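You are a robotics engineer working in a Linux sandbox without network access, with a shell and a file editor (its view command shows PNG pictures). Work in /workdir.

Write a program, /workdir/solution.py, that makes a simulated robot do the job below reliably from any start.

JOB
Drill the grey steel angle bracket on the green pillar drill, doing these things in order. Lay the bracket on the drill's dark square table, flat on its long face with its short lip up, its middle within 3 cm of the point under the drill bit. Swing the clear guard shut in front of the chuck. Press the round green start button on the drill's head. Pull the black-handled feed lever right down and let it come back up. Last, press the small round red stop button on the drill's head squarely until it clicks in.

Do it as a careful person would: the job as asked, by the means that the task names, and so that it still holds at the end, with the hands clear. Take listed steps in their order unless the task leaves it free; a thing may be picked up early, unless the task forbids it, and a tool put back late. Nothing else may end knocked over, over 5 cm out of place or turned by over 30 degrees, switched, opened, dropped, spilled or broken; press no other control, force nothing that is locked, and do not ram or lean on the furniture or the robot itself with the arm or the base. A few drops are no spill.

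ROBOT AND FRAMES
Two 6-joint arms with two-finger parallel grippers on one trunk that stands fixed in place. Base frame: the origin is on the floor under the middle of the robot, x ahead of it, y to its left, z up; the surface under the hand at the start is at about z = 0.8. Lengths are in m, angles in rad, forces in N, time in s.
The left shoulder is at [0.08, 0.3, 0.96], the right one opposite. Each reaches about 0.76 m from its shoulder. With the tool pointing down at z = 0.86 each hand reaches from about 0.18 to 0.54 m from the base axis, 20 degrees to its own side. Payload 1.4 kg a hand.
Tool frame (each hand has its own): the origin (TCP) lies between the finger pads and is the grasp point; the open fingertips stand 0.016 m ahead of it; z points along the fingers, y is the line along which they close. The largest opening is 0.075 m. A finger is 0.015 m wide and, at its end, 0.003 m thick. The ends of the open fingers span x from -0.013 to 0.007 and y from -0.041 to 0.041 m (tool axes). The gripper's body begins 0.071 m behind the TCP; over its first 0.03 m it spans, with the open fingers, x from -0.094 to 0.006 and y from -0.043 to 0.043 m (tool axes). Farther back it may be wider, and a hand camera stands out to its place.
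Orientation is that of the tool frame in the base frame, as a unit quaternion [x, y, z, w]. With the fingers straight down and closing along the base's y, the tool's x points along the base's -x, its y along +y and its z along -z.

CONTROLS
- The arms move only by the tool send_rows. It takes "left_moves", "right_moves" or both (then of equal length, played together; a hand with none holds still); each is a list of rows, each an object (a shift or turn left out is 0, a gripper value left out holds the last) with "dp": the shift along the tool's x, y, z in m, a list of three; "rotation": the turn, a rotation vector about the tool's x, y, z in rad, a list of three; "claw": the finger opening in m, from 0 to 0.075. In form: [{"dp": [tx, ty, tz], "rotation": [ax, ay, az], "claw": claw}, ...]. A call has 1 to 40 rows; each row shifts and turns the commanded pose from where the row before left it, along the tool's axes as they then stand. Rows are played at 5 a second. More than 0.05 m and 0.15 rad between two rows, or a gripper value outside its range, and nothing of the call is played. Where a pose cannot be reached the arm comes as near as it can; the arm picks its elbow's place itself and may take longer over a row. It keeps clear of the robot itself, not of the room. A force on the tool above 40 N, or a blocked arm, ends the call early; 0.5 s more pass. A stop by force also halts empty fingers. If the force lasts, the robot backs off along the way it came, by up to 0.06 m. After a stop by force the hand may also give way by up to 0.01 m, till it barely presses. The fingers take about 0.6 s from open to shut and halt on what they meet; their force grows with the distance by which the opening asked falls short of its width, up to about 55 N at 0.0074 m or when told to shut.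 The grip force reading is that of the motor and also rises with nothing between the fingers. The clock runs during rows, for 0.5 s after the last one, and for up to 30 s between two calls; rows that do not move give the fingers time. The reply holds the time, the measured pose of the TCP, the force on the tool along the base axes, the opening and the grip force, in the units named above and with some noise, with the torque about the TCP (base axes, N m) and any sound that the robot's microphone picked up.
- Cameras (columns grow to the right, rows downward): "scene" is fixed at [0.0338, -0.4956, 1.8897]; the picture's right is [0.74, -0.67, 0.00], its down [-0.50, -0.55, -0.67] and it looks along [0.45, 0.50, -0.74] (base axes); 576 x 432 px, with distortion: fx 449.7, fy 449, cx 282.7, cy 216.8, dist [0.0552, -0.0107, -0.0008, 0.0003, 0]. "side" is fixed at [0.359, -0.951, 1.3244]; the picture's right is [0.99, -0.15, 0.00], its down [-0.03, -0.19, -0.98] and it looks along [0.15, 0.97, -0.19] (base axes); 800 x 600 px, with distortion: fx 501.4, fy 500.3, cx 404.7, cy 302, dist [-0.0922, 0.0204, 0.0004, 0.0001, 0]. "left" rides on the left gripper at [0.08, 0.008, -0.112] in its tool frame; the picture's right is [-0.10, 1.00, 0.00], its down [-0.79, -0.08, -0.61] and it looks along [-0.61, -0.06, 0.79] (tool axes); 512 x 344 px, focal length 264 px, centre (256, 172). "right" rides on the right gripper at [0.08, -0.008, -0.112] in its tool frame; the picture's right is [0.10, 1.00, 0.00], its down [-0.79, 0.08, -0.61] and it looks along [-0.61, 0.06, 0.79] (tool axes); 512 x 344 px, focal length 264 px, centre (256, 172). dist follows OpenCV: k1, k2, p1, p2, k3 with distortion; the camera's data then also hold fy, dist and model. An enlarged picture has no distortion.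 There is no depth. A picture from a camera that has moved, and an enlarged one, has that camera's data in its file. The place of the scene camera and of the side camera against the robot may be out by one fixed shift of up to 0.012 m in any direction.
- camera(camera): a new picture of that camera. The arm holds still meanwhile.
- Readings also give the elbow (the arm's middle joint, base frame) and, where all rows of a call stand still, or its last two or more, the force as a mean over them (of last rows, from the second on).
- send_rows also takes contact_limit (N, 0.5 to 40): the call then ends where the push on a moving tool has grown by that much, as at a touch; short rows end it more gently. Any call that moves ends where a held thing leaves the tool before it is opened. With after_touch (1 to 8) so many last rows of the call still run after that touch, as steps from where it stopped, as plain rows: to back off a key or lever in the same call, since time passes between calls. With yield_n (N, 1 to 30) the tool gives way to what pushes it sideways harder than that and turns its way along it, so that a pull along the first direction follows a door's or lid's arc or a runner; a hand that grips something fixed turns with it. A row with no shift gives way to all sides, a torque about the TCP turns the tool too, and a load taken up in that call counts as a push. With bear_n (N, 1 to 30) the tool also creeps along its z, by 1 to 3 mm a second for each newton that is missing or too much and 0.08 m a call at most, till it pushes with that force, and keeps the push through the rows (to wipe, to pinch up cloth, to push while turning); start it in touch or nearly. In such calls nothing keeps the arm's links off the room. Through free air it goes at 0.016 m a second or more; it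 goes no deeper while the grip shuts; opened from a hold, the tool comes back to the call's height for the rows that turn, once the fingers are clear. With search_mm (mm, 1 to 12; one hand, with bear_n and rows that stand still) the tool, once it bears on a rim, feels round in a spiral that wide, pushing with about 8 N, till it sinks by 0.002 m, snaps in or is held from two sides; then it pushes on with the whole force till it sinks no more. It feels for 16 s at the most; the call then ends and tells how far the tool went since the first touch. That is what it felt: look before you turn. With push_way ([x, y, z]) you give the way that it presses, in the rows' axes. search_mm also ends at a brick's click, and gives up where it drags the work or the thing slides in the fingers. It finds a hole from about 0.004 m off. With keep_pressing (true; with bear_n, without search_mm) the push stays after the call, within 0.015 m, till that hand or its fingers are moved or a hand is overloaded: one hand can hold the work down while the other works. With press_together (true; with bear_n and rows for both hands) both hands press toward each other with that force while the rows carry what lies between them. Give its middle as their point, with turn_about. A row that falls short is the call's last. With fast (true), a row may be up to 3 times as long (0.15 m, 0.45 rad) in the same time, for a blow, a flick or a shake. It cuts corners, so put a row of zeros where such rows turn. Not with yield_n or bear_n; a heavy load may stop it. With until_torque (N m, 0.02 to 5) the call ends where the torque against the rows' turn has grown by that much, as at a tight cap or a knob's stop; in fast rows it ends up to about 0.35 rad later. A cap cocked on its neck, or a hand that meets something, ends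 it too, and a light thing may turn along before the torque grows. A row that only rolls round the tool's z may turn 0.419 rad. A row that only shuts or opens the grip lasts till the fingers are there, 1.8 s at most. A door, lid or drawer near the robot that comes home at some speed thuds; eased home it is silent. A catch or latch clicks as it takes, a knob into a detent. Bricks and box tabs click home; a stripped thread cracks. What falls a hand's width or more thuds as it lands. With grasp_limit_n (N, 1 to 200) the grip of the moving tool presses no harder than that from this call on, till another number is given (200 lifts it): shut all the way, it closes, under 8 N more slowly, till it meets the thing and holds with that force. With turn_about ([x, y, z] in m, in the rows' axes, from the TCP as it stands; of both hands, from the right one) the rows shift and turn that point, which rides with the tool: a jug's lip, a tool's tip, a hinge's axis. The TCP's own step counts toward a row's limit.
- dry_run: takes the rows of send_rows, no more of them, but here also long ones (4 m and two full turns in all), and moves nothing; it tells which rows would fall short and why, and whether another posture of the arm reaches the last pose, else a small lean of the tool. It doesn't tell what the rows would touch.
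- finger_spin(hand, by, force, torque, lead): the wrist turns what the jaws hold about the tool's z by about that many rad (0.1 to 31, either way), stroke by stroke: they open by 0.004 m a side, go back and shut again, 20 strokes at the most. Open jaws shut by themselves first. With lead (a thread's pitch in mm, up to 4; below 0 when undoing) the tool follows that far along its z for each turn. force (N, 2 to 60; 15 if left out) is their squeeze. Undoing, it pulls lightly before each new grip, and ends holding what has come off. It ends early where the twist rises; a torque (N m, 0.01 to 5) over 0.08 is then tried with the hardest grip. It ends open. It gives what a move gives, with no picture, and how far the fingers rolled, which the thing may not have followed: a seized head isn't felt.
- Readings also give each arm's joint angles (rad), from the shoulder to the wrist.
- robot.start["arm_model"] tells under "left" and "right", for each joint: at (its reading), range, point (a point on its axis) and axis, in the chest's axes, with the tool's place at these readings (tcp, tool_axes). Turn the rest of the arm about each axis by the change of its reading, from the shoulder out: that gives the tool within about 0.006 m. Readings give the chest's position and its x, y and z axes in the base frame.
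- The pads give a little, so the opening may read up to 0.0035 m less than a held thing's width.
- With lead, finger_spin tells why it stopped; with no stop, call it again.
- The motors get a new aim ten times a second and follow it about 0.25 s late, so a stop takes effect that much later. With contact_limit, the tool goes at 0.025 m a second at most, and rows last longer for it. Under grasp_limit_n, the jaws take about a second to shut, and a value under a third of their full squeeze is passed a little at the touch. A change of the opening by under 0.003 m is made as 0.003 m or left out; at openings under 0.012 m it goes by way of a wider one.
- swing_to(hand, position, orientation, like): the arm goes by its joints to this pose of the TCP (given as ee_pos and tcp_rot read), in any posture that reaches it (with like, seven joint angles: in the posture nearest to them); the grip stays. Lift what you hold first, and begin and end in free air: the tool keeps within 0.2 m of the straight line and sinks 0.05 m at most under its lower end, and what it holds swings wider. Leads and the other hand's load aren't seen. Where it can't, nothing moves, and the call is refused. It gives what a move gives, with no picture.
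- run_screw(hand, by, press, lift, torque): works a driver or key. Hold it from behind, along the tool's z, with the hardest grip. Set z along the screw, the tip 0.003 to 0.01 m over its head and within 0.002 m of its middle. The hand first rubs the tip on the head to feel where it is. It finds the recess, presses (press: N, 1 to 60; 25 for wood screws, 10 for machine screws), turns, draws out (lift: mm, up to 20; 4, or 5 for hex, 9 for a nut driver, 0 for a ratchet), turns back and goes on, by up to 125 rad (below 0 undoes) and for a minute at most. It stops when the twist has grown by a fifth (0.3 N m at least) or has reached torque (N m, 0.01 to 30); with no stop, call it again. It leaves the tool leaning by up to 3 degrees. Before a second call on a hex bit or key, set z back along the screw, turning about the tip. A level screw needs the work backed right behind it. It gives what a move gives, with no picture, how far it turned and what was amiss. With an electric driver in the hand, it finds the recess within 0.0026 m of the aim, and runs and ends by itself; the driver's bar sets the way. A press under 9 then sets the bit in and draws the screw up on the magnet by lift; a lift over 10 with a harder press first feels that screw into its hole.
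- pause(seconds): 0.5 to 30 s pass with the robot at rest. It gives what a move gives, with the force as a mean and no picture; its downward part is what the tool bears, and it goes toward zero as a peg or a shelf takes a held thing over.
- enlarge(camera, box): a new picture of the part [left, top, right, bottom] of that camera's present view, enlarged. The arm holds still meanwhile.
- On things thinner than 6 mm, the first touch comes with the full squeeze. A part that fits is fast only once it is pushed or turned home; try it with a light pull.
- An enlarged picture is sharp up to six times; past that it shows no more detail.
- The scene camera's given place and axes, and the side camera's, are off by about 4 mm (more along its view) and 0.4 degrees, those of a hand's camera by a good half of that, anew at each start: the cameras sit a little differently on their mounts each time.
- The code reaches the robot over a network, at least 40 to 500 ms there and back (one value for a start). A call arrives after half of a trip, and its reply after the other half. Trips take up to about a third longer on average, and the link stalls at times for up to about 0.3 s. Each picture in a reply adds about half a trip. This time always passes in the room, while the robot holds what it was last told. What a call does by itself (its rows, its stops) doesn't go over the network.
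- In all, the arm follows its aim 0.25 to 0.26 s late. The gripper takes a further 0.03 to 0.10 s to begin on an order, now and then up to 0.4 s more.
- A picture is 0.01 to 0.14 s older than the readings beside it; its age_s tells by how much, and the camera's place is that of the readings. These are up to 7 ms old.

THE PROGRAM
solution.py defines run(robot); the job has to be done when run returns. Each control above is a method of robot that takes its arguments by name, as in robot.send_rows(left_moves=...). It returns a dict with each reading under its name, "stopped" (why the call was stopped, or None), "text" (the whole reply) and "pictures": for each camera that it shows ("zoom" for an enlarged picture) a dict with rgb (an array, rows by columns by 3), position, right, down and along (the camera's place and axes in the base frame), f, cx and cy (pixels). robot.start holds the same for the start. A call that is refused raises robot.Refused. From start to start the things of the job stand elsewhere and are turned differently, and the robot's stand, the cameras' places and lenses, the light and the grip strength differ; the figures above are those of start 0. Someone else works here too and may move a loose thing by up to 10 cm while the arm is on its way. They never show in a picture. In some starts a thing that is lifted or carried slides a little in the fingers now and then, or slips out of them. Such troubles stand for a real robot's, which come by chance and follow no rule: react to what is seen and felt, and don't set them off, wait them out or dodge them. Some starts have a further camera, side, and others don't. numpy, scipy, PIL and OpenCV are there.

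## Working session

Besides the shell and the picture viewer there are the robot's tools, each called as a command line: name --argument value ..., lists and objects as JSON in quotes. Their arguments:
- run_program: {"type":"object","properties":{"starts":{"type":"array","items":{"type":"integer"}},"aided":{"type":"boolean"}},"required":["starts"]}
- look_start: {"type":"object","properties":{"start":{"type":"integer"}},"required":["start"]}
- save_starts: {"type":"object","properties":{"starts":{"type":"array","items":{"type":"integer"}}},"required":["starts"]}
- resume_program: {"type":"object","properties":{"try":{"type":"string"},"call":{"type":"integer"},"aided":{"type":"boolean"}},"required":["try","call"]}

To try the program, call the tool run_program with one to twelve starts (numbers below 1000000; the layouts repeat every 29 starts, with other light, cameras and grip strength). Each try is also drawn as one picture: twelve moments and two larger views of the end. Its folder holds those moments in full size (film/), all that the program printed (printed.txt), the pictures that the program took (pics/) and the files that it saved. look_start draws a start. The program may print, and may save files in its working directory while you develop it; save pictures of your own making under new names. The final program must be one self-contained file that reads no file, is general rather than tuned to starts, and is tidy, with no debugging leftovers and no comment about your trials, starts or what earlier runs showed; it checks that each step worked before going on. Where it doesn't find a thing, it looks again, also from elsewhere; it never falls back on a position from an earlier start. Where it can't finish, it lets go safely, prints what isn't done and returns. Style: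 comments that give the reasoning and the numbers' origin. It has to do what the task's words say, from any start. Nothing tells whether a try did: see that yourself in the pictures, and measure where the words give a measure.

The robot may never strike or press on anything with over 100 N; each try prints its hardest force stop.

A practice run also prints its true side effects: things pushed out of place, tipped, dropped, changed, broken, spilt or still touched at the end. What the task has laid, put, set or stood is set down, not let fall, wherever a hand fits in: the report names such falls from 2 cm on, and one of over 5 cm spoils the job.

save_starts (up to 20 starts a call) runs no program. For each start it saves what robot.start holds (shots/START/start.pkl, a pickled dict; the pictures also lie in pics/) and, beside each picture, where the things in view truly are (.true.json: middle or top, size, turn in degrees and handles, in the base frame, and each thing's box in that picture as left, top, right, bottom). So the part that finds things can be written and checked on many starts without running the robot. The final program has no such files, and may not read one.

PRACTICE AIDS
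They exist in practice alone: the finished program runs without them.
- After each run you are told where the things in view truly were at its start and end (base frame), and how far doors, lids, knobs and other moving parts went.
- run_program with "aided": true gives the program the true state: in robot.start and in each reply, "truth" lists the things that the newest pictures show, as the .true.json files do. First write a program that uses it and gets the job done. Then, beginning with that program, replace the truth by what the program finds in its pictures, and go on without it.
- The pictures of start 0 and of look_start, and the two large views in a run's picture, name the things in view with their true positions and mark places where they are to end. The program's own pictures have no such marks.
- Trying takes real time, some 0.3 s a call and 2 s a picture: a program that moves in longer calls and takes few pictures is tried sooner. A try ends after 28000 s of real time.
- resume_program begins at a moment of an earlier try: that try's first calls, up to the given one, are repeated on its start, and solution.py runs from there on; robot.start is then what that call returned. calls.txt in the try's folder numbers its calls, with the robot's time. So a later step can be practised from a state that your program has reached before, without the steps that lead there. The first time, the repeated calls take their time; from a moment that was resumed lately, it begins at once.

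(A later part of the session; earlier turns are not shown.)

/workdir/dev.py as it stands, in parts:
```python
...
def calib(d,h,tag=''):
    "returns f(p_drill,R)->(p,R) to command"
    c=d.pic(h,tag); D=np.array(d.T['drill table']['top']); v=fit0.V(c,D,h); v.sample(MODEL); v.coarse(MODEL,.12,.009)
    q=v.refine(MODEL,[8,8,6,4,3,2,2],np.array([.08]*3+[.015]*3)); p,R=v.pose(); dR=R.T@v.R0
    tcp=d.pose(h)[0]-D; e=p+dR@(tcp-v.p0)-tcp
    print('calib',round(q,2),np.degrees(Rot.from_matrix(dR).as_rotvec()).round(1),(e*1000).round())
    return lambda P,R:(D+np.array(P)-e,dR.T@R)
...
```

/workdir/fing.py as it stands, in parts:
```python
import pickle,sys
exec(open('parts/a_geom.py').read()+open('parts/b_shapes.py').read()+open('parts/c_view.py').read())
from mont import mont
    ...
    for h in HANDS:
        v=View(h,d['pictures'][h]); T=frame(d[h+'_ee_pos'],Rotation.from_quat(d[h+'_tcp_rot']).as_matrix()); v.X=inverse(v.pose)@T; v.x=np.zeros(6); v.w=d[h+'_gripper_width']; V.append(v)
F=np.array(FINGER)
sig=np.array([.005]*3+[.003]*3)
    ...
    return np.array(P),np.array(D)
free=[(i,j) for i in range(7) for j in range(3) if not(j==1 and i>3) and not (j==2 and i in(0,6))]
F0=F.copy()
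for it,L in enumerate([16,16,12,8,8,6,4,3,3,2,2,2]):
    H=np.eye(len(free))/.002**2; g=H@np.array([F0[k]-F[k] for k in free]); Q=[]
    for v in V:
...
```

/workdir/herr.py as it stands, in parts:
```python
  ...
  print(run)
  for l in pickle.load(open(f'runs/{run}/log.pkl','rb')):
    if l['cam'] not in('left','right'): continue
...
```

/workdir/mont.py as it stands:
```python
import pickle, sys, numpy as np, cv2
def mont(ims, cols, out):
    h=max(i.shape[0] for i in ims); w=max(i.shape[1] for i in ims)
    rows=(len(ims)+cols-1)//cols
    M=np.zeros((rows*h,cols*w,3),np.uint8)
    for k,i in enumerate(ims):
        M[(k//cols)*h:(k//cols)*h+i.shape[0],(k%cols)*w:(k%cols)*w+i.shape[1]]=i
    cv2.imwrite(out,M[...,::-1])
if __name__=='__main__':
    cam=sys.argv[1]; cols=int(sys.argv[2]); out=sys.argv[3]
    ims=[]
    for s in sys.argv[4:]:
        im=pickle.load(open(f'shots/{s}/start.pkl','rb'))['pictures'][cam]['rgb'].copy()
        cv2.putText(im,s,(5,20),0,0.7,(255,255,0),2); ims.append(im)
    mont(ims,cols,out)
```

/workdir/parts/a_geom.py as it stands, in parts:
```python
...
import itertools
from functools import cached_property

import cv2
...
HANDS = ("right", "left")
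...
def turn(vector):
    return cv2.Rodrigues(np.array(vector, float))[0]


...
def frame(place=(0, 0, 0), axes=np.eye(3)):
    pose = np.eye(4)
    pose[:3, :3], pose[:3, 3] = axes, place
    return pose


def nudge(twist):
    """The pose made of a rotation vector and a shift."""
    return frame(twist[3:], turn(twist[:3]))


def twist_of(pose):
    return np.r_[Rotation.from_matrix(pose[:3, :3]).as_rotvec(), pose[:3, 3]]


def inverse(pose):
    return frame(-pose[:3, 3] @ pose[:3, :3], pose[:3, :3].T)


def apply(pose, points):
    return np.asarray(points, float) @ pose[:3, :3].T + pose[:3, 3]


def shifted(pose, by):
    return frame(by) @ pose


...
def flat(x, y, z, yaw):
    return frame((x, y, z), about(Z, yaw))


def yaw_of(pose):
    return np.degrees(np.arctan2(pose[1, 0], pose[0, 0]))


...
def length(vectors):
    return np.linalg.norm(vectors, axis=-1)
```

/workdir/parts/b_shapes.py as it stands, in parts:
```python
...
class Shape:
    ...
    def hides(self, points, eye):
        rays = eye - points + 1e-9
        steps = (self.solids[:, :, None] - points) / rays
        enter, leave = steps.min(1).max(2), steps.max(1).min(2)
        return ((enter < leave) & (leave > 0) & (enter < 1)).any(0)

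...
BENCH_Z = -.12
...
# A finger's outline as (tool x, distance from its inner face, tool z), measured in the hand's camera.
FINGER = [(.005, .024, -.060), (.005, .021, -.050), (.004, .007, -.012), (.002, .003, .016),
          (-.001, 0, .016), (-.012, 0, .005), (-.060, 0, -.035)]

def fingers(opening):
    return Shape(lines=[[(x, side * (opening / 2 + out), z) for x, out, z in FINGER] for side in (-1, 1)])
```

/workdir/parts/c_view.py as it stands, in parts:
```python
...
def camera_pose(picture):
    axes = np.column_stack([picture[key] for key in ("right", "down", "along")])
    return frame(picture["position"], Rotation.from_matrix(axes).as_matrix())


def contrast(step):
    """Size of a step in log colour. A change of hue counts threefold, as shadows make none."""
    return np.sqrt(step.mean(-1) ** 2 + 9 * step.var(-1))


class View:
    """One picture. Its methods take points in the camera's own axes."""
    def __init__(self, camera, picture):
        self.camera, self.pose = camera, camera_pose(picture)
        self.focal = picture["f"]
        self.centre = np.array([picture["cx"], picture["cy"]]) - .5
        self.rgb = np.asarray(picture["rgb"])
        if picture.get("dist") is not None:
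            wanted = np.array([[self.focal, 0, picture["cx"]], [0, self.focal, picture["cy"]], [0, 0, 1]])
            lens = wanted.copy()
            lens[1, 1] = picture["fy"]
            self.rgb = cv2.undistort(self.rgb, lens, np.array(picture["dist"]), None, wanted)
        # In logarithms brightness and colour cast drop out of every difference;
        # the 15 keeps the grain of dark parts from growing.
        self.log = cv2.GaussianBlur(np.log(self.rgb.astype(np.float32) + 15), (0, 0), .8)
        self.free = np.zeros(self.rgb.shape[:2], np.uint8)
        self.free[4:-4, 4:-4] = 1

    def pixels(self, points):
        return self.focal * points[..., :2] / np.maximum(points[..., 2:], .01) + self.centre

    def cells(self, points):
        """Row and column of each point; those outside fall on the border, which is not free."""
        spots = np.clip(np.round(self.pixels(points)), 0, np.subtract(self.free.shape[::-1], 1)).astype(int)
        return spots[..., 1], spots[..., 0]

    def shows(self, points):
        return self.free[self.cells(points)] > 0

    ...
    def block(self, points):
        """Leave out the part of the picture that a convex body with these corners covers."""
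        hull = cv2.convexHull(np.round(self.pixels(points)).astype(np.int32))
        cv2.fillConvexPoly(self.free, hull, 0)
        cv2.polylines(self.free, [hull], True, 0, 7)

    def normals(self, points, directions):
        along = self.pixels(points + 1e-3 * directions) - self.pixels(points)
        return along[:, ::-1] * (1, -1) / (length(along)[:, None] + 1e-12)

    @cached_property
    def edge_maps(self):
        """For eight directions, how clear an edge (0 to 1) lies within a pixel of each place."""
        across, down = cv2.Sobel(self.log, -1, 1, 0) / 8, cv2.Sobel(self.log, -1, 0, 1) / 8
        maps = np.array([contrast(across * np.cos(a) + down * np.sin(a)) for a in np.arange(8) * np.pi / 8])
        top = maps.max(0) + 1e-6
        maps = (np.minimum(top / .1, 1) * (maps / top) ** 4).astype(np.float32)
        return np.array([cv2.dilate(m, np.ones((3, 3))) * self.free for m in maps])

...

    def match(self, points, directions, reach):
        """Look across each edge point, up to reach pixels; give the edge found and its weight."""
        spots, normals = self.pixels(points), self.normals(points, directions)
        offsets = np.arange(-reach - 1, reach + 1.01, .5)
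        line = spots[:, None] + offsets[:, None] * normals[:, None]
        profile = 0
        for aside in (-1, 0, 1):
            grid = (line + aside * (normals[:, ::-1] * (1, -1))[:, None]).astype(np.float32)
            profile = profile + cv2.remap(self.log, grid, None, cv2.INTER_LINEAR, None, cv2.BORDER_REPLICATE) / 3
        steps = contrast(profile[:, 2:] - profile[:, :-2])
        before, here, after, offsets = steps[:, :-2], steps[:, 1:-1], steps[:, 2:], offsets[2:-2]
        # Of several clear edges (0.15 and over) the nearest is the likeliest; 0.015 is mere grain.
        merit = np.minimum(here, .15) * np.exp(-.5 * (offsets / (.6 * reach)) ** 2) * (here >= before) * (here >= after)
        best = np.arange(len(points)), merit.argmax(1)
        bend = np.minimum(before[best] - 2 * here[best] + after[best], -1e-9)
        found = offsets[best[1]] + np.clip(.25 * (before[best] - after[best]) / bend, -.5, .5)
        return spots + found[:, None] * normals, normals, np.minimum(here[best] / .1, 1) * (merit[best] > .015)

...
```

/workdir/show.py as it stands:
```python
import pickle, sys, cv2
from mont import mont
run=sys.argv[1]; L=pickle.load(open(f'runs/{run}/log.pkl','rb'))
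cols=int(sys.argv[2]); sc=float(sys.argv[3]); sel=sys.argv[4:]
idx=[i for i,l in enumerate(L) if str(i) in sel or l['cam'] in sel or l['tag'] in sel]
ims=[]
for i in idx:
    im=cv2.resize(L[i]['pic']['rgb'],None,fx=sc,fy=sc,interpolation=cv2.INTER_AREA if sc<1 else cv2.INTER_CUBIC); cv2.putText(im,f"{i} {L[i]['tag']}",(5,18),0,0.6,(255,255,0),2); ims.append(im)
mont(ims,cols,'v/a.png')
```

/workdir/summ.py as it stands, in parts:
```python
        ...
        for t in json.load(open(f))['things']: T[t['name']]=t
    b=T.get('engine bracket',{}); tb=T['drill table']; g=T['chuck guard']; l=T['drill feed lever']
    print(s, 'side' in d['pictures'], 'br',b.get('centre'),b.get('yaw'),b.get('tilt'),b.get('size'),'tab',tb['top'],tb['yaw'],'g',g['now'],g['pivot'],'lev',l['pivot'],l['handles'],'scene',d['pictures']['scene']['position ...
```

View /workdir/v/a.png

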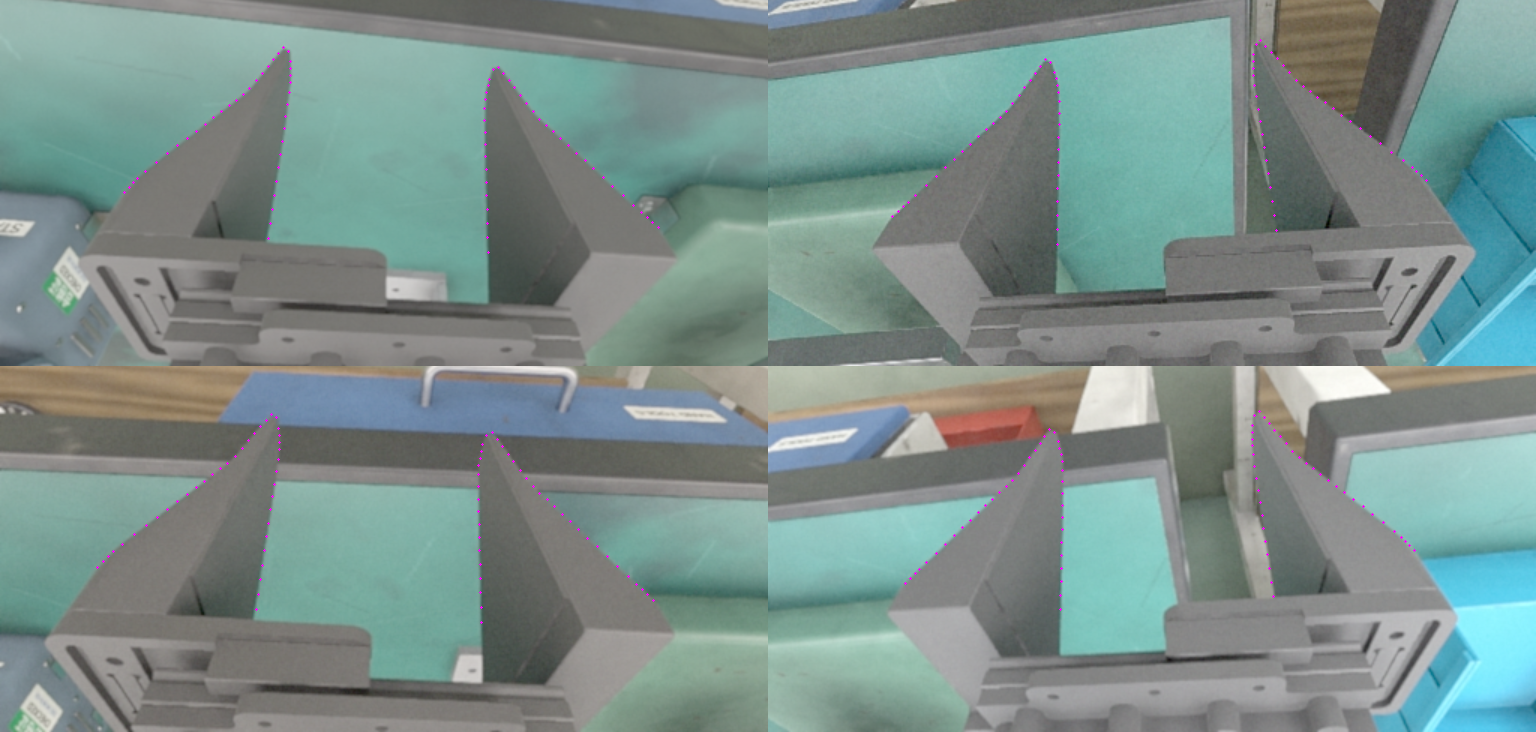

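```bash
cd /workdir && sed -i 's/^F=np.array(FINGER)/F=np.array([(.007,.022,-.058),(.007,.0205,-.05),(.007,.0076,-.0136),(.007,.0017,.017),(.0026,0,.0154),(-.008,0,.0126),(-.040,0,-.035)])/; s/and not (j==2 and i in(0,6))\]/and not (j==2 and i in(0,6)) and not (j==0 and i<3)]/; s|/.002\*\*2|/.004**2|' fing.py && python3 fing.py | tail -10; python3 show.py 007_start12 3 1 0 2 11 13 15 17 19 21 23 25 27 30 32 34
```

```text
2 0.93 0.81 [-0.0739 -0.5062 -0.681   0.073  -0.5232 -0.4068] [2.7977 1.395  1.9204 1.4709 1.546  2.7819]
2 0.93 0.85 [-0.2351 -0.532  -0.6574  0.078  -0.523  -0.3606] [2.7578 1.2923 1.9898 1.4584 1.5442 2.7893]
[[ 0.007   0.0227 -0.058 ]
 [ 0.007   0.0223 -0.0512]
 [ 0.007   0.0069 -0.0143]
 [ 0.0055  0.0028  0.0156]
 [ 0.0064  0.      0.0141]
 [-0.0069  0.      0.0148]
 [-0.0408  0.     -0.035 ]]
[7.0955 3.7247 5.523  4.4438 5.0451 7.0801] [0.85   0.875  0.875  0.8875 0.8875 0.8875 0.8875 0.8875 0.9    0.9   ]
```

View /workdir/v/a.png

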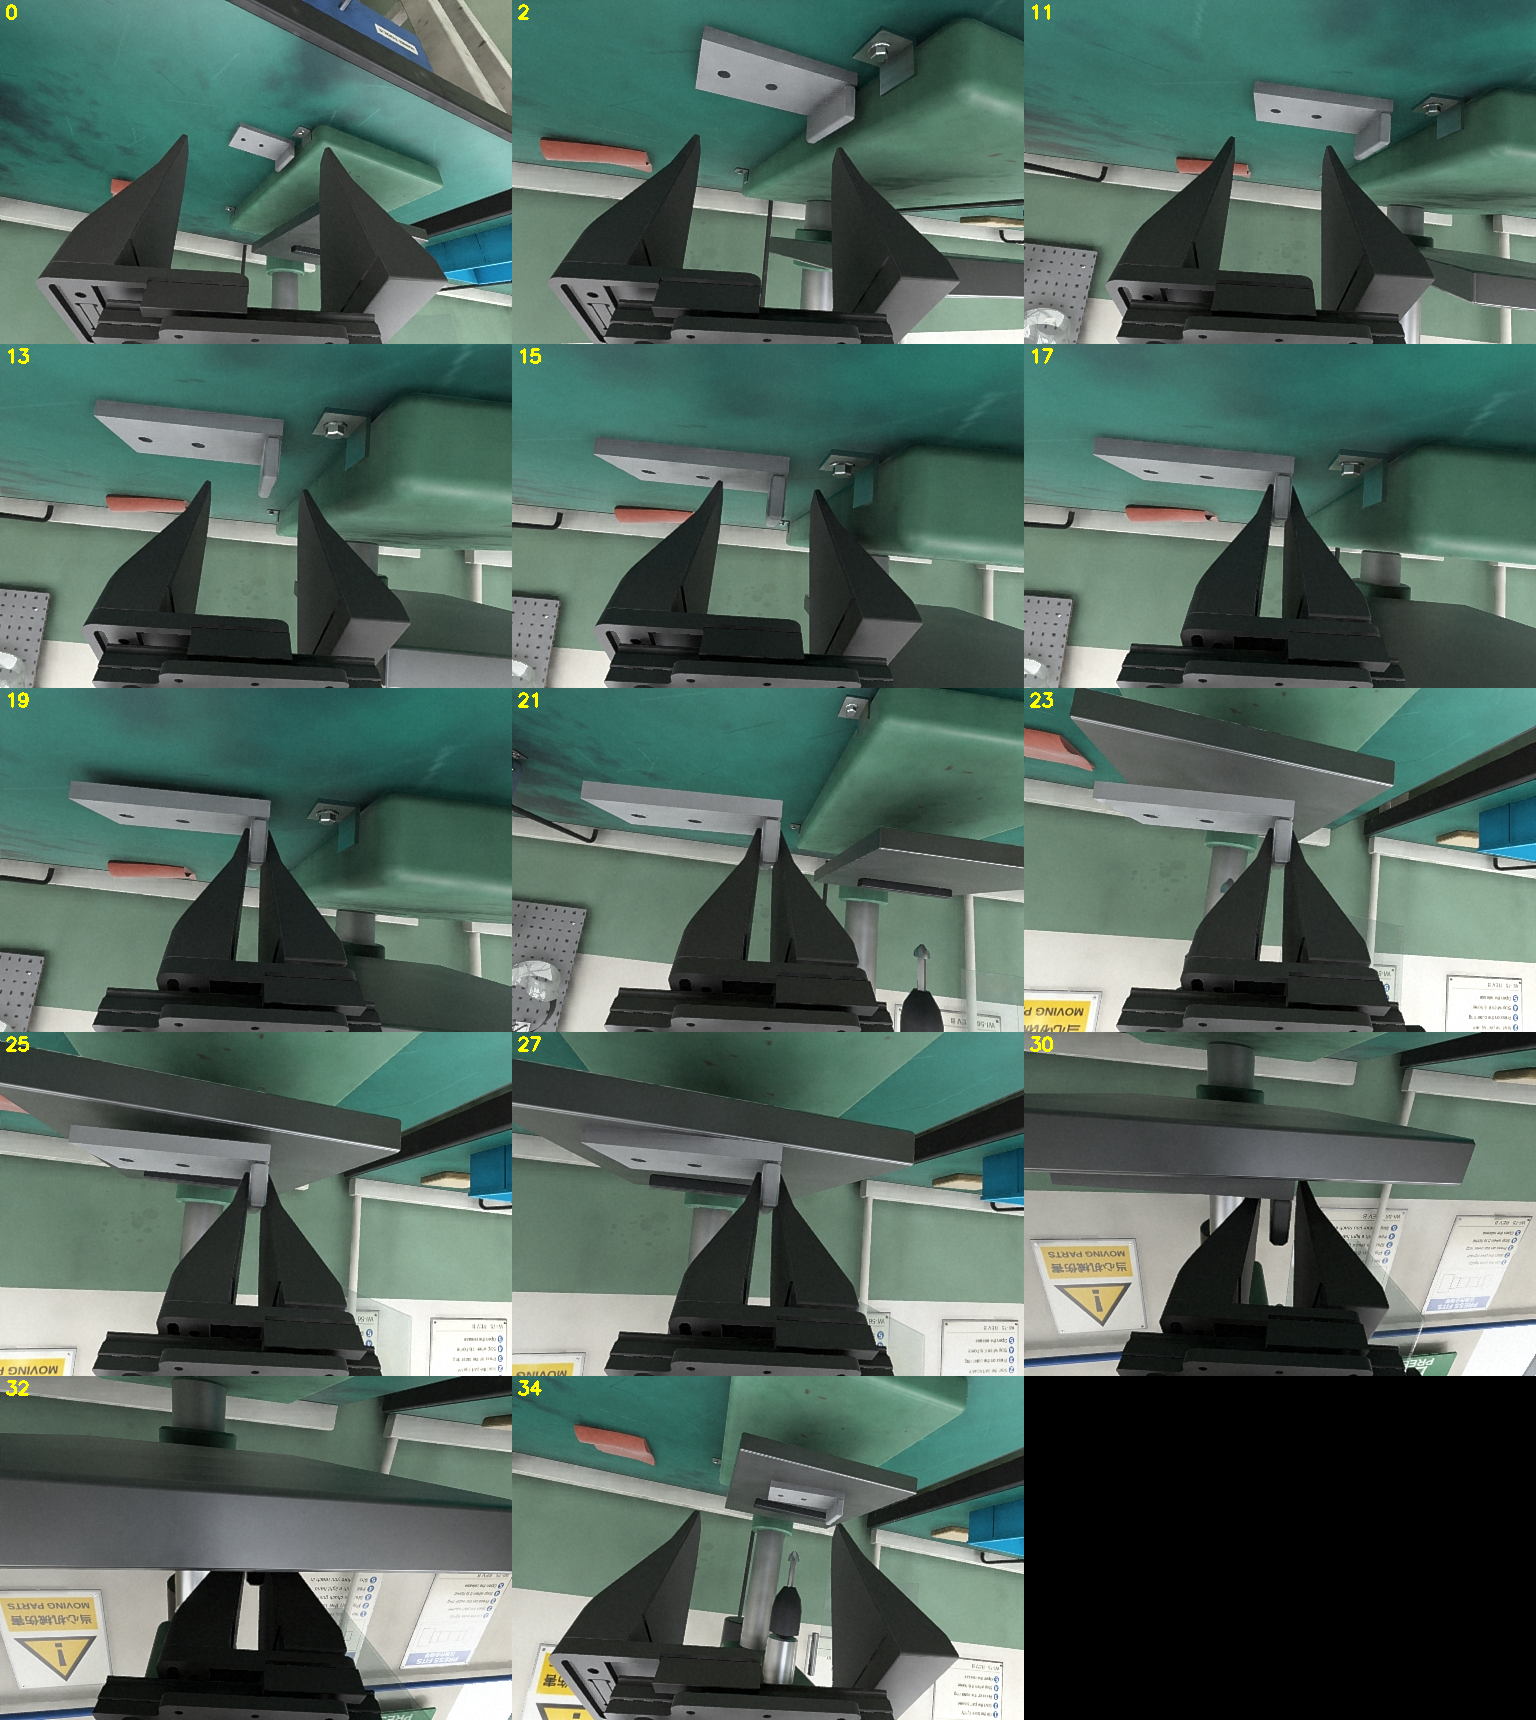

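```bash
cd /workdir && python3 - <<'E'
s=open('parts/b_shapes.py').read()
i=s.index("FINGER = ["); j=s.index("def fingers")
s=s[:i]+'''FINGER = [(.0092, .0204, -.051), (.0068, .0076, -.0136), (.0068, .0017, .0172),
          (.0026, 0, .0154), (-.0081, 0, .0126), (-.040, 0, -.035)]


'''+s[j:]
s+='''
def gripper_bodies(opening):
    """Corners of convex bodies that cover the gripper in its own camera's picture."""
    tip = FINGER[1:5] + [(-.026, 0, -.0136)]
    root = [FINGER[1], tip[-1], (.009, .024, -.051), (.009, .026, -.072), (-.06, 0, -.06)]
    bodies = [[(x, side * (opening / 2 + out), z) for x, out, z in part] for side in (-1, 1) for part in (tip, root)]
    return bodies + [list(itertools.product((-.05, .009), (-opening / 2 - .03, opening / 2 + .03), (-.09, -.058)))]

'''
open('parts/b_shapes.py','w').write(s)
E
cat > parts/d_kin.py <<'E'

# ---------------------------------------------------------------- the arms' build

# From robot.start["arm_model"]: six joints, each as its offset from the one before and its axis.
SHOULDER = {"left": np.array([.06, .3, .96]), "right": np.array([.06, -.3, .96])}
CHAIN = [((0, 0, 0), Z), ((.02, 0, 0), Y), ((0, 0, .264), Y), ((-.06, 0, .245), Y), ((0, 0, .074), -X), ((0, 0, 0), Z)]
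WRIST_TO_TOOL = frame((.044, 0, .1663))
UPPER_ARM, FOREARM, ELBOW_STRAIGHT = .264, .2523, .2402
# The elbow is kept 0.25 rad short of straight, where the arm no longer follows a pose well.
LOWEST = np.array([-2, -1.2, ELBOW_STRAIGHT + .25, -1.53, -1.53, -2.05])
HIGHEST = np.array([2, 1.9, 2.9, 1.53, 1.53, 2.05])
# N m per rad, from the sag under known loads.
STIFFNESS = np.array([80, 80, 80, 10, 10, 10.])


def links(hand, joints):
    """The frames of the six joints and of the tool."""
    poses = [frame(SHOULDER[hand])]
    for (offset, axis), angle in zip(CHAIN, joints):
        poses.append(poses[-1] @ frame(offset, turn(axis * angle)))
    return poses[1:] + [poses[-1] @ WRIST_TO_TOOL]


def forward(hand, joints):
    return links(hand, joints)[-1]


def joints_for(hand, pose):
    """The joints that give a pose; out of reach, the elbow comes out straight."""
    wrist = (pose @ inverse(WRIST_TO_TOOL))[:3, 3] - SHOULDER[hand]
    heading = np.arctan2(wrist[1], wrist[0])
    axes = turn(-Z * heading) @ pose[:3, :3]
    tilt = (np.arctan2(axes[0, 2], axes[2, 2]) + np.pi / 2) % (2 * np.pi) - np.pi / 2
    out = np.hypot(*wrist[:2]) - .02 - .074 * np.sin(tilt)
    up = wrist[2] - .074 * np.cos(tilt)
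    bend = np.arccos(np.clip((out ** 2 + up ** 2 - UPPER_ARM ** 2 - FOREARM ** 2) / (2 * UPPER_ARM * FOREARM), -1, 1))
    shoulder = np.arctan2(out, up) - np.arctan2(FOREARM * np.sin(bend), UPPER_ARM + FOREARM * np.cos(bend))
    elbow = bend + ELBOW_STRAIGHT
    return np.array([heading, shoulder, elbow, tilt - shoulder - elbow,
                     np.arcsin(np.clip(axes[1, 2], -1, 1)), np.arctan2(axes[1, 0], axes[1, 1])])


def jacobian(hand, joints):
    """Rows: the tool's shift and turn (base axes). Columns: the joints."""
    *poses, tool = links(hand, joints)
    axes = np.array([pose[:3, :3] @ axis for pose, (_, axis) in zip(poses, CHAIN)])
    return np.hstack([np.cross(axes, tool[:3, 3] - np.array(poses)[:, :3, 3]), axes]).T


def room(joints):
    """Radians left to the nearest joint limit."""
    return min((joints - LOWEST).min(), (HIGHEST - joints).min())


def read_pose(reply, hand):
    return frame(reply[hand + "_ee_pos"], Rotation.from_quat(reply[hand + "_tcp_rot"]).as_matrix())

E
cat > parts/e_belief.py <<'E'

# ---------------------------------------------------------------- where things are

class Belief:
    """One Kalman filter for the drill, the bracket and the errors of cameras and arms.

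    The readings are off by degrees, so the drill itself is the measuring gauge: each picture
    that shows it tells where the camera, and with it the hand, truly is.
    All poses that this class gives are in the drill's frame.
    """

    DRILL, BRACKET = np.s_[0:4], np.s_[4:10]
    MOUNT = {"scene": np.s_[10:16], "side": np.s_[16:22], "right": np.s_[22:28], "left": np.s_[28:34]}
    OFFSETS = {"right": np.s_[34:40], "left": np.s_[40:46]}
    SHIFT = {"right": np.s_[46:49], "left": np.s_[49:52]}

    def __init__(self, start):
        self.state, self.doubt = np.zeros(52), np.zeros((52, 52))
        self.joints, self.mounts = {}, {}
        self.anchor, self.holder = np.eye(4), None
        # The search for the drill begins ahead of the robot, on a bench at the given z = 0.8.
        self.state[self.DRILL] = .65, 0, .8 - BENCH_Z, 0
        # The spreads are those that the robot's description gives for its cameras and joints.
        for camera in ("scene", "side"):
            self.forget(self.MOUNT[camera], [.006] * 3 + [.006, .006, .008])
        for hand in HANDS:
            self.forget(self.MOUNT[hand], [.004] * 3 + [.0018, .0018, .003])
            self.forget(self.OFFSETS[hand], [.012] * 3 + [.035] * 3)
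            self.forget(self.SHIFT[hand], [.002] * 3)
            self.joints[hand] = joints_for(hand, read_pose(start, hand))
            self.mounts[hand] = inverse(read_pose(start, hand)) @ camera_pose(start["pictures"][hand])

    def forget(self, part, spreads):
        self.doubt[part, :] = self.doubt[:, part] = 0
        self.loosen(part, spreads)

    def loosen(self, part, spreads):
        self.doubt[part, part] += np.diag(np.square(spreads))

    def note(self, hand, pose):
        """Take in a pose reading. The errors wander by about 0.3 degrees and 2 mm per rad of motion."""
        joints = joints_for(hand, pose)
        travel = np.sqrt(length(joints - self.joints[hand]))
        self.loosen(self.OFFSETS[hand], travel * np.array([.002] * 3 + [.005] * 3))
        self.loosen(self.SHIFT[hand], [travel * .001] * 3)
        self.joints[hand] = joints

    def drill(self):
        """The drill's frame in the robot's."""
        return frame(self.state[:3], turn(Z * self.state[3]))

    def base(self, hand):
        return inverse(self.drill()) @ frame(self.state[self.SHIFT[hand]])

    def links(self, hand, joints):
        return self.base(hand) @ np.array(links(hand, joints + self.state[self.OFFSETS[hand]]))

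    def tool(self, hand):
        return self.links(hand, self.joints[hand])[-1]

    def joints_for(self, hand, pose):
        """What the joints read when the tool truly has this pose."""
        return joints_for(hand, inverse(self.base(hand)) @ pose) - self.state[self.OFFSETS[hand]]

    def eye(self, view):
        if view.camera in HANDS:
            given = self.tool(view.camera) @ self.mounts[view.camera]
        else:
            given = inverse(self.drill()) @ view.pose
        return given @ nudge(self.state[self.MOUNT[view.camera]])

    def bracket(self):
        carrier = self.tool(self.holder) if self.holder else np.eye(4)
        return carrier @ self.anchor @ nudge(self.state[self.BRACKET])

    def put_drill(self, pose):
        moved = self.drill() @ pose
        self.state[self.DRILL] = *moved[:3, 3], np.radians(yaw_of(moved))
        self.forget(self.DRILL, [.02, .02, .006, .06])

    def put_bracket(self, pose, spread):
        """The bracket lies flat about there; it may be turned by 0.1 rad for each cm of spread."""
        self.holder, self.anchor = None, pose
        self.state[self.BRACKET] = 0
        self.forget(self.BRACKET, [.002, .002, 10 * spread, spread, spread, .0007])

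    def take_bracket(self, hand):
        self.anchor = inverse(self.tool(hand)) @ self.bracket()
        self.holder = hand
        self.state[self.BRACKET] = 0
        self.forget(self.BRACKET, [.04] * 3 + [.004] * 3)

    def scan(self, view, shape, places, half, step):
        """Slide the shape over a level grid round each place; give the best poses, best first."""
        to_camera = inverse(self.eye(view))
        ticks = np.arange(-half, half + 1e-6, step)
        grid = np.array(list(itertools.product(ticks, ticks, [0])))
        found = []
        for place in places:
            pose = to_camera @ place
            points, directions = shape.edges(inverse(pose)[:3, 3], 8 / view.focal)
            points, directions = apply(pose, points), directions @ pose[:3, :3].T
            scores = view.scores(points, directions, points + (grid @ to_camera[:3, :3].T)[:, None])
            found.append((scores.max(), shifted(place, grid[scores.argmax()])))
        return [pose for _, pose in sorted(found, key=lambda item: -item[0])]

    def fit(self, view, shape, where):
        """Update by the edges of a shape that stands at where(self); give the share of them found."""
        def seen():
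            return inverse(self.eye(view)) @ where(self)

        def edges(pose):
            eye = inverse(pose)[:3, 3]
            points, directions = shape.edges(eye, 5 / view.focal)
            keep = view.shows(apply(pose, points))
            if shape is BRACKET:
                keep &= ~DRILL.hides(apply(where(self), points) + .001 * Z, apply(where(self), eye))
            return points[keep], directions[keep] @ pose[:3, :3].T

        first, before = seen(), self.state
        slopes = []
        for step in np.eye(len(before)) * 1e-5:
            self.state = before + step
            slopes.append(twist_of(seen() @ inverse(first)) / 1e-5)
        self.state, slopes = before, np.transpose(slopes)
        spread = slopes @ self.doubt @ slopes.T
        points, directions = edges(first)
        if len(points) < 25:
            return 0
        twist = likeliest_twist(view, apply(first, points), directions, spread)
        for reach in (5, 4, 3, 2, 2):
            pose = nudge(twist) @ first
            points, directions = edges(pose)
            if len(points) < 25:
                return 0
            targets, normals, clearness = view.match(apply(pose, points), directions, reach)
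            for _ in range(4):
                misses, rates = view.misses(apply(nudge(twist) @ first, points), targets, normals)
                # Neighbours on an edge err together, so each point counts as if good to 2 pixels only.
                weights = clearness / (1 + (3 * misses / reach) ** 2) / 4
                left = np.linalg.inv(rates.T @ (weights[:, None] * rates) + np.linalg.inv(spread))
                twist = twist + left @ (rates.T @ (weights * misses) - np.linalg.solve(spread, twist))
        gain = self.doubt @ slopes.T @ np.linalg.inv(spread)
        for _ in range(3):
            self.state = self.state + gain @ twist_of(nudge(twist) @ first @ inverse(seen()))
        self.doubt = self.doubt - gain @ (spread - left) @ gain.T
        return np.mean((np.abs(misses) < 1.2) & (clearness > .2))


def likeliest_twist(view, points, directions, spread):
    """Search the whole of a twist's spread in ever finer draws, since edges draw in only from near."""
    draws = np.random.default_rng(0)
    root = np.linalg.cholesky((spread + spread.T) / 2)
    few = slice(None, None, 1 + len(points) // 200)
    points, directions = points[few], directions[few]
    best = np.zeros((1, 6))
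    for width, count in ((1.3, 6000), (.45, 2500), (.15, 1500)):
        tries = np.vstack([best, draws.choice(best, count) + width * draws.standard_normal((count, 6))])
        twists = tries @ root.T
        moved = points @ Rotation.from_rotvec(-twists[:, :3]).as_matrix() + twists[:, None, 3:]
        merit = view.scores(points, directions, moved) - .003 * (tries ** 2).sum(1)
        best = tries[np.argsort(-merit)[:25]]
    return root @ best[0]

E
cat > lib.py <<'E'
import pickle,sys,glob,json,time
for f in sorted(glob.glob('/workdir/parts/[a-y]_*.py')): exec(compile(open(f).read(),f,'exec'))
from mont import mont
np.set_printoptions(precision=4,suppress=True,linewidth=170)
def truth(s):
    T={}
    for f in glob.glob(f'/workdir/shots/{s}/pics/*.true.json'):
        for t in json.load(open(f))['things']: T[t['name']]=t
    return T
def start(s): return pickle.load(open(f'/workdir/shots/{s}/start.pkl','rb'))
def draw(b,view,things,z=1,gamma=.7):
    im=cv2.resize((255*(view.rgb/255.)**gamma*(.75+.25*view.free[...,None])).astype(np.uint8),None,fx=z,fy=z,interpolation=cv2.INTER_CUBIC)
    for sh,pose in things:
        P=inverse(b.eye(view))@pose; pts=apply(P,sh.edges(inverse(P)[:3,3],5/view.focal)[0])
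        for u in view.pixels(pts[view.shows(pts)]): cv2.circle(im,tuple(np.round((u+.5)*z-.5).astype(int)),1,(255,0,255) if sh is DRILL else (255,255,0),-1 )
    return im
E
cat > t.py <<'E'
from lib import *
for s in range(0,40):
    st=start(s); D=np.array(truth(s)['drill table']['top']); out=[]
    for cam in ('scene','side'):
        t0=time.time(); b=Belief(st); v=View(cam,st['pictures'][cam])
        places=[flat(x,y,0,a) for x in np.arange(-.2,.21,.1) for y in np.arange(-.4,.41,.1) for a in range(-24,25,6)]
        res=[]
        for p in b.scan(v,DRILL,places,.048,.008)[:4]:
            c=copy.deepcopy(b); c.put_drill(p); q=c.fit(v,DRILL,lambda b:np.eye(4)); res.append((q,c))
        q,c=max(res,key=lambda r:r[0]); out.append('%s q%.2f e%s yaw%.1f t%.1f %s'%(cam,q,((c.state[:3]-D)*1000).round(),np.degrees(c.state[3]),time.time()-t0,[round(r[0],2) for r in res if length(r[1].state[:3]-D)>.03]))
    print(s,*out)
E
python3 t.py 2>&1 | sed 's/np.float64//g'
```

```text
0 scene q0.96 e[-2. -1.  1.] yaw-0.1 t2.7 [] side q0.86 e[-6. -2.  0.] yaw0.3 t3.0 []
1 scene q0.96 e[ 0. -1.  1.] yaw0.2 t2.7 [] side q0.87 e[ 3. -2.  1.] yaw-0.0 t3.4 []
2 scene q0.91 e[-3.  5.  1.] yaw-0.2 t1.8 [] side q0.94 e[-1.  3.  1.] yaw0.1 t2.6 []
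3 scene q0.92 e[-2.  2.  2.] yaw0.1 t1.9 [] side q0.89 e[-4.  2.  0.] yaw0.2 t2.1 []
4 scene q0.87 e[-2.  6.  2.] yaw-0.2 t2.0 [] side q0.85 e[3. 3. 1.] yaw-0.8 t1.9 []
5 scene q0.81 e[ 2. -2.  4.] yaw-0.3 t1.8 [] side q0.82 e[ 2. -5.  2.] yaw0.1 t2.5 []
6 scene q0.94 e[ 2. -8.  1.] yaw-0.1 t1.7 [] side q0.87 e[-3. -3.  1.] yaw0.3 t2.4 []
7 scene q0.90 e[4. 5. 3.] yaw0.0 t1.6 [] side q0.82 e[ 0. -3.  1.] yaw0.1 t2.3 []
8 scene q0.85 e[10. -9.  5.] yaw-0.7 t2.0 [] side q0.91 e[-1.  6.  0.] yaw0.3 t3.1 []
9 scene q0.80 e[ 0. 12.  1.] yaw0.0 t2.0 [] side q0.87 e[-3.  6.  2.] yaw0.2 t2.5 []
10 scene q0.90 e[ 3. -7.  4.] yaw0.1 t2.0 [] side q0.82 e[ 1. -1.  1.] yaw-0.2 t3.1 []
11 scene q0.93 e[ -1. -10.   3.] yaw-0.2 t2.6 [] side q0.90 e[ 4. -2.  1.] yaw-0.2 t3.3 []
12 scene q0.91 e[3. 2. 4.] yaw-0.3 t2.8 [] side q0.89 e[-5.  1.  1.] yaw0.2 t2.8 []
13 scene q0.86 e[-12.  -3.   2.] yaw-0.8 t2.6 [] side q0.88 e[-5.  4.  1.] yaw-0.4 t2.5 []
14 scene q0.90 e[-2. -1.  2.] yaw0.3 t2.2 [] side q0.82 e[1. 0. 3.] yaw-0.1 t3.1 []
15 scene q0.96 e[ 2.  1. -0.] yaw0.1 t2.6 [] side q0.88 e[ 1. -1.  1.] yaw0.0 t3.3 []
16 scene q0.94 e[ 2. -1.  3.] yaw-0.2 t2.5 [] side q0.90 e[ 3. -4. -1.] yaw-0.3 t2.5 []
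17 scene q0.89 e[2. 2. 2.] yaw0.1 t2.0 [] side q0.89 e[-5.  8.  3.] yaw-0.1 t3.1 []
18 scene q0.92 e[ 6. -1.  1.] yaw0.3 t2.4 [] side q0.82 e[ 4. -3.  1.] yaw-0.0 t3.1 []
19 scene q0.89 e[ -1. -14.   2.] yaw-0.4 t2.7 [] side q0.91 e[ 1. -4.  2.] yaw-0.1 t3.7 []
20 scene q0.84 e[-2. -4.  2.] yaw-0.1 t3.8 [] side q0.90 e[-0. -7. -2.] yaw0.2 t3.9 []
21 scene q0.83 e[-1.  1.  3.] yaw0.3 t2.9 [] side q0.86 e[ 5. -2.  1.] yaw-0.5 t3.0 []
22 scene q0.90 e[-1. -3.  2.] yaw-0.2 t3.9 [] side q0.82 e[-0. -0.  2.] yaw-0.2 t3.5 []
23 scene q0.94 e[ 0. -7.  4.] yaw-0.4 t3.0 [] side q0.91 e[2. 2. 2.] yaw-0.2 t3.1 []
24 scene q0.78 e[-4.  8.  0.] yaw0.2 t2.4 [] side q0.84 e[ 2. -4.  0.] yaw0.1 t3.6 []
25 scene q0.91 e[-6. -2.  3.] yaw-0.1 t4.4 [] side q0.94 e[ 1. -1.  1.] yaw0.3 t3.5 []
26 scene q0.81 e[ 9. -4.  4.] yaw-0.0 t3.9 [] side q0.93 e[ 1. -3.  0.] yaw0.0 t4.8 []
27 scene q0.92 e[-5.  1.  5.] yaw-0.5 t3.4 [] side q0.85 e[2. 4. 2.] yaw-0.1 t4.6 []
28 scene q0.87 e[3. 5. 3.] yaw0.0 t4.4 [] side q0.84 e[8. 2. 2.] yaw-0.5 t3.4 []
29 scene q0.86 e[ 3. -1.  2.] yaw-0.1 t2.8 [] side q0.82 e[4. 5. 2.] yaw-0.2 t3.3 []
30 scene q0.85 e[4. 5. 1.] yaw0.2 t2.6 [] side q0.85 e[-0. -0.  2.] yaw0.0 t3.4 []
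31 scene q0.88 e[-4. -0.  3.] yaw-0.3 t2.4 [] side q0.93 e[-1. 11.  2.] yaw-0.1 t2.9 []
32 scene q0.89 e[ 1. -3.  3.] yaw0.2 t2.5 [] side q0.90 e[-6. -3.  2.] yaw0.3 t3.2 []
33 scene q0.90 e[ 7. -0. -0.] yaw0.1 t2.7 [] side q0.81 e[4. 4. 3.] yaw-0.1 t5.1 []
34 scene q0.92 e[11. -5.  0.] yaw0.2 t2.8 [] side q0.83 e[0. 2. 2.] yaw-0.5 t3.6 []
35 scene q0.89 e[ 4. -3.  3.] yaw0.0 t2.5 [] side q0.91 e[ 1. -3.  2.] yaw0.1 t3.8 []
36 scene q0.89 e[-3.  1.  2.] yaw-0.1 t2.3 [] side q0.79 e[15. 21.  2.] yaw0.6 t2.6 [(0.7)]
37 scene q0.85 e[6. 8. 5.] yaw-0.3 t2.7 [] side q0.84 e[-12.   1.  -0.] yaw0.2 t2.9 []
38 scene q0.94 e[ 5. -1.  2.] yaw0.3 t2.9 [] side q0.88 e[-5.  2.  2.] yaw0.5 t4.3 []
39 scene q0.89 e[ 3. -2.  1.] yaw0.0 t2.6 [] side q0.91 e[-9.  3.  1.] yaw0.2 t2.4 []
```

```bash
cd /workdir && python3 - <<'E'
s=open('parts/c_view.py').read()
i=s.index("    @cached_property"); j=s.index("    def match")
s=s[:i]+'''    def edge_maps(self, reach):
        """For eight directions, how clear an edge (0 to 1) lies within reach pixels of each place."""
        if not self.maps:
            across, down = cv2.Sobel(self.log, -1, 1, 0) / 8, cv2.Sobel(self.log, -1, 0, 1) / 8
            maps = np.array([contrast(across * np.cos(a) + down * np.sin(a)) for a in np.arange(8) * np.pi / 8])
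            top = maps.max(0) + 1e-6
            self.maps[0] = (np.minimum(top / .1, 1) * (maps / top) ** 4 * self.free).astype(np.float32)
        if reach not in self.maps:
            self.maps[reach] = np.array([cv2.dilate(m, np.ones((2 * reach + 1,) * 2)) for m in self.maps[0]])
        return self.maps[reach]

    def scores(self, points, directions, tries, reach):
        """Mean edge clearness under each of several slightly different placings of the points."""
        normals = self.normals(points, directions)
        bins = np.round(np.arctan2(normals[:, 1], normals[:, 0]) * 8 / np.pi).astype(int) % 8
        return self.edge_maps(reach)[(bins, *self.cells(tries))].mean(1)

'''+s[j:]
s=s.replace("        self.free[4:-4, 4:-4] = 1\n","        self.free[6:-6, 6:-6] = 1\n        self.maps = {}\n")
open('parts/c_view.py','w').write(s)
s=open('parts/a_geom.py').read().replace("from functools import cached_property\n",""); open('parts/a_geom.py','w').write(s)
s=open('parts/e_belief.py').read()
s=s.replace("""            scores = view.scores(points, directions, points + (grid @ to_camera[:3, :3].T)[:, None])
""","""            reach = int(np.clip(.6 * step * view.focal / length(pose[:3, 3]), 1, 4))
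            scores = view.scores(points, directions, points + (grid @ to_camera[:3, :3].T)[:, None], reach)
""")
s=s.replace("for width, count in ((1.3, 6000), (.45, 2500), (.15, 1500)):","for width, count, reach in ((1.3, 6000, 2), (.45, 2500, 1), (.15, 1500, 1)):").replace("view.scores(points, directions, moved)","view.scores(points, directions, moved, reach)")
open('parts/e_belief.py','w').write(s)
E
cat > t.py <<'E'
from lib import *
def view_of(b,h,pic,w):
    v=View(h,pic); b.note(h,v.pose@inverse(b.mounts[h]))
    for body in gripper_bodies(w): v.block(apply(inverse(b.eye(v))@b.tool(h),body))
    return v
def boot(s):
    st=start(s); b=Belief(st); D=np.array(truth(s)['drill table']['top']); b.put_drill(frame(D-b.state[:3])); b.fit(View('scene',st['pictures']['scene']),DRILL,lambda b:np.eye(4))
    for h in HANDS:
        q=b.fit(View(h,st['pictures'][h]),fingers(st[h+'_gripper_width']),lambda b:b.tool(h)); print('fingers',round(q,2),b.state[b.MOUNT[h]]*1000)
    return b,D
if __name__=='__main__':
  ims=[];BV=[]
  for run,s in (('007_start12',12),('005_start4',4),('008_start8',8)):
    b,D=boot(s)
    for i,l in enumerate(pickle.load(open(f'runs/{run}/log.pkl','rb'))):
        h=l['cam']
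        if h not in HANDS: continue
        t0=time.time(); v=view_of(b,h,l['pic'],l['state'][h+'_gripper_width']); T0=b.tool(h); q=b.fit(v,DRILL,lambda b:np.eye(4)); d=twist_of(inverse(T0)@b.tool(h))
        o='%d q%.2f d %s %s'%(i,q,np.degrees(d[:3]).round(1),(d[3:]*1000).round())
        B=l['T'].get('engine bracket')
        if B and s!=8 and B['tilt']<1:
            P=flat(*(np.array(B['centre'])-D-[0,0,.015]),B['yaw']-90); b.put_bracket(P,.005); q=b.fit(v,BRACKET,Belief.bracket); e=twist_of(inverse(P)@b.bracket()); o+=' br q%.2f yaw%.1f %s'%(q,np.degrees(e[2]),(e[3:]*1000).round(1))
            if q>0: ims.append(draw(b,v,[(DRILL,np.eye(4)),(BRACKET,b.bracket())])[:230]); BV.append((v,inverse(b.eye(v))@b.bracket()))
        print(o,'t%.1f'%(time.time()-t0))
    print(np.degrees(b.state[b.OFFSETS['right']]).round(1))
  mont(ims,3,'v/a.png'); pickle.dump([(v.log,v.focal,v.centre,v.free,X_) for v,X_ in BV],open('bv.pkl','wb'))
E
cp t.py t1.py; python3 t1.py
```

```text
fingers 0.97 [ 0.6054 -1.2431 -2.2603 -0.3912 -1.4173  0.8772]
fingers 0.97 [-0.3827  0.8322  0.7012  0.3411 -0.5082  4.3343]
0 q0.95 d [1.5 2.6 0.3] [ 3. -1.  1.] br q0.92 yaw0.2 [-0.5 -0.   0. ] t0.4
2 q0.83 d [ 0.   0.4 -0.1] [-3. -2. -1.] br q0.88 yaw-0.3 [ 1.  -2.5  0.5] t0.4
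4 q0.80 d [ 0.1  0.  -0. ] [0. 1. 0.] br q0.82 yaw-0.6 [ 0.7 -4.7  0.5] t0.4
11 q0.77 d [-0.1 -0.  -0.1] [-0.  0. -0.] br q0.87 yaw-0.1 [-0.5 -0.6  0.6] t0.4
13 q0.95 d [ 0.  -0.1 -0. ] [-1.  1.  0.] br q0.92 yaw-0.4 [-0.2  0.3  0.5] t0.4
15 q0.71 d [ 0. -0. -0.] [0. 0. 0.] br q0.95 yaw0.0 [-1.   0.5  0.2] t0.4
17 q0.72 d [-0. -0. -0.] [-0.  0. -0.] br q0.98 yaw-0.1 [-0.6  0.6  0.5] t0.3
19 q0.92 d [ 0.1  0.2 -0.1] [ 1. -0.  0.] t0.3
21 q0.92 d [-0.3  0.1 -0.2] [-0.  2. -0.] t0.5
23 q0.61 d [ 0.3  0.3 -0.1] [ 2. -2. -2.] t0.4
25 q0.67 d [ 0.1  0.2 -0.1] [5. 1. 0.] br q0.96 yaw0.5 [2.4 0.7 0.6] t0.5
27 q0.89 d [-0.1 -0.3  0.1] [-2.  0. -1.] t0.3
30 q0.26 d [-0.1  0.2  0.4] [ 0.  1. -3.] br q0.48 yaw-1.4 [10.8  1.5 -0.6] t0.4
32 q0.68 d [ 0.3 -0.7 -0.2] [-4. -1.  2.] t0.3
34 q0.95 d [-0.1  0.2 -0.2] [0. 0. 1.] br q0.93 yaw-0.1 [ 2.1 -0.   0.3] t0.4
[ 0.3  0.7 -0.8  3.1 -1.9 -0.2]
fingers 0.99 [-1.7069  0.0757 -1.3249  0.6266  4.1124  0.1947]
fingers 0.99 [0.6068 2.01   0.844  2.1586 0.41   1.97  ]
1 q0.98 d [-0.1 -1.3  1.6] [-0.  5. -3.] br q1.00 yaw0.3 [0.8 1.  0. ] t0.3
3 q0.97 d [-0.2  0.   0.1] [ 1.  1. -1.] br q0.95 yaw0.2 [0.4 0.4 0. ] t0.3
5 q0.92 d [ 0.1  0.1 -0.2] [-0.  0. -0.] br q0.00 yaw0.0 [0. 0. 0.] t0.3
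7 q0.94 d [ 0.1 -0.1  0. ] [-0. -1. -0.] br q0.00 yaw0.0 [0. 0. 0.] t0.3
9 q0.91 d [-0.1  0.   0. ] [ 0.  1. -2.] br q0.00 yaw0.0 [0. 0. 0.] t0.3
11 q0.74 d [-0.2  0.  -0.2] [ 0.  1. -2.] br q0.00 yaw0.0 [0. 0. 0.] t0.3
13 q0.82 d [-0. -0. -0.] [ 0. -0. -0.] br q0.00 yaw0.0 [0. 0. 0.] t0.4
[ 0.3 -0.3 -0.3 -0.5  0.3  1.6]
fingers 0.99 [-0.6498 -2.7945 -0.0197 -3.9118  2.2066 -2.7813]
fingers 0.98 [ 1.0111  1.2401  1.1163  1.0094 -1.2633 -0.0768]
0 q0.97 d [ 3.5  3.5 -3.2] [  1. -26.   5.] t0.3
1 q0.93 d [-0.4  0.2 -0.1] [-0.  1.  0.] t0.3
2 q0.94 d [0.  0.2 0.1] [-2.  2.  1.] t0.3
3 q0.97 d [-0.1 -0.1  0.1] [-2.  1.  0.] t0.3
4 q0.96 d [-0.1  0.4  0.2] [1. 0. 1.] t0.3
5 q0.90 d [ 0.2 -0.1  0.1] [-1. -2. -1.] t0.3
6 q0.98 d [-0.3  0.1 -0.1] [0. 2. 0.] t0.3
7 q0.99 d [ 0.  -0.2  0.1] [-1.  1.  1.] t0.3
8 q0.89 d [ 0.2  0.2 -0.1] [ 1. -1.  0.] t0.3
9 q0.78 d [-0.3 -0.  -0. ] [-0.  1. -2.] t0.3
10 q0.93 d [ 0.4 -0.   0.1] [-0. -2.  1.] t0.3
11 q0.73 d [-0.1  0.2 -0.1] [1. 1. 0.] t0.3
12 q0.88 d [-0.  -0.3 -0.1] [-2.  0. -0.] t0.3
13 q0.87 d [ 0.1 -0.   0. ] [-0. -1. -1.] t0.3
14 q0.79 d [-0.1 -0.   0.1] [ 1.  0. -1.] t0.4
15 q0.72 d [ 0.   0.1 -0. ] [ 2. -0. -1.] t0.3
16 q0.80 d [-0.4 -0.2  0.1] [-1.  2. -1.] t0.3
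17 q0.57 d [-0.1  0.3 -0.1] [ 3.  2. -1.] t0.3
19 q0.53 d [ 0.5 -0.2  0.1] [-1. -3.  0.] t0.3
21 q0.81 d [-0.1 -0.1 -0. ] [-0.  0.  0.] t0.3
22 q0.56 d [-0.1 -0.2  0.1] [-2.  1. -1.] t0.3
31 q0.39 d [ 0.2 -0.2  0.1] [-2. -2.  0.] t0.3
[ 0.5 -0.1  0.3  3.9 -2.5 -2.1]
```

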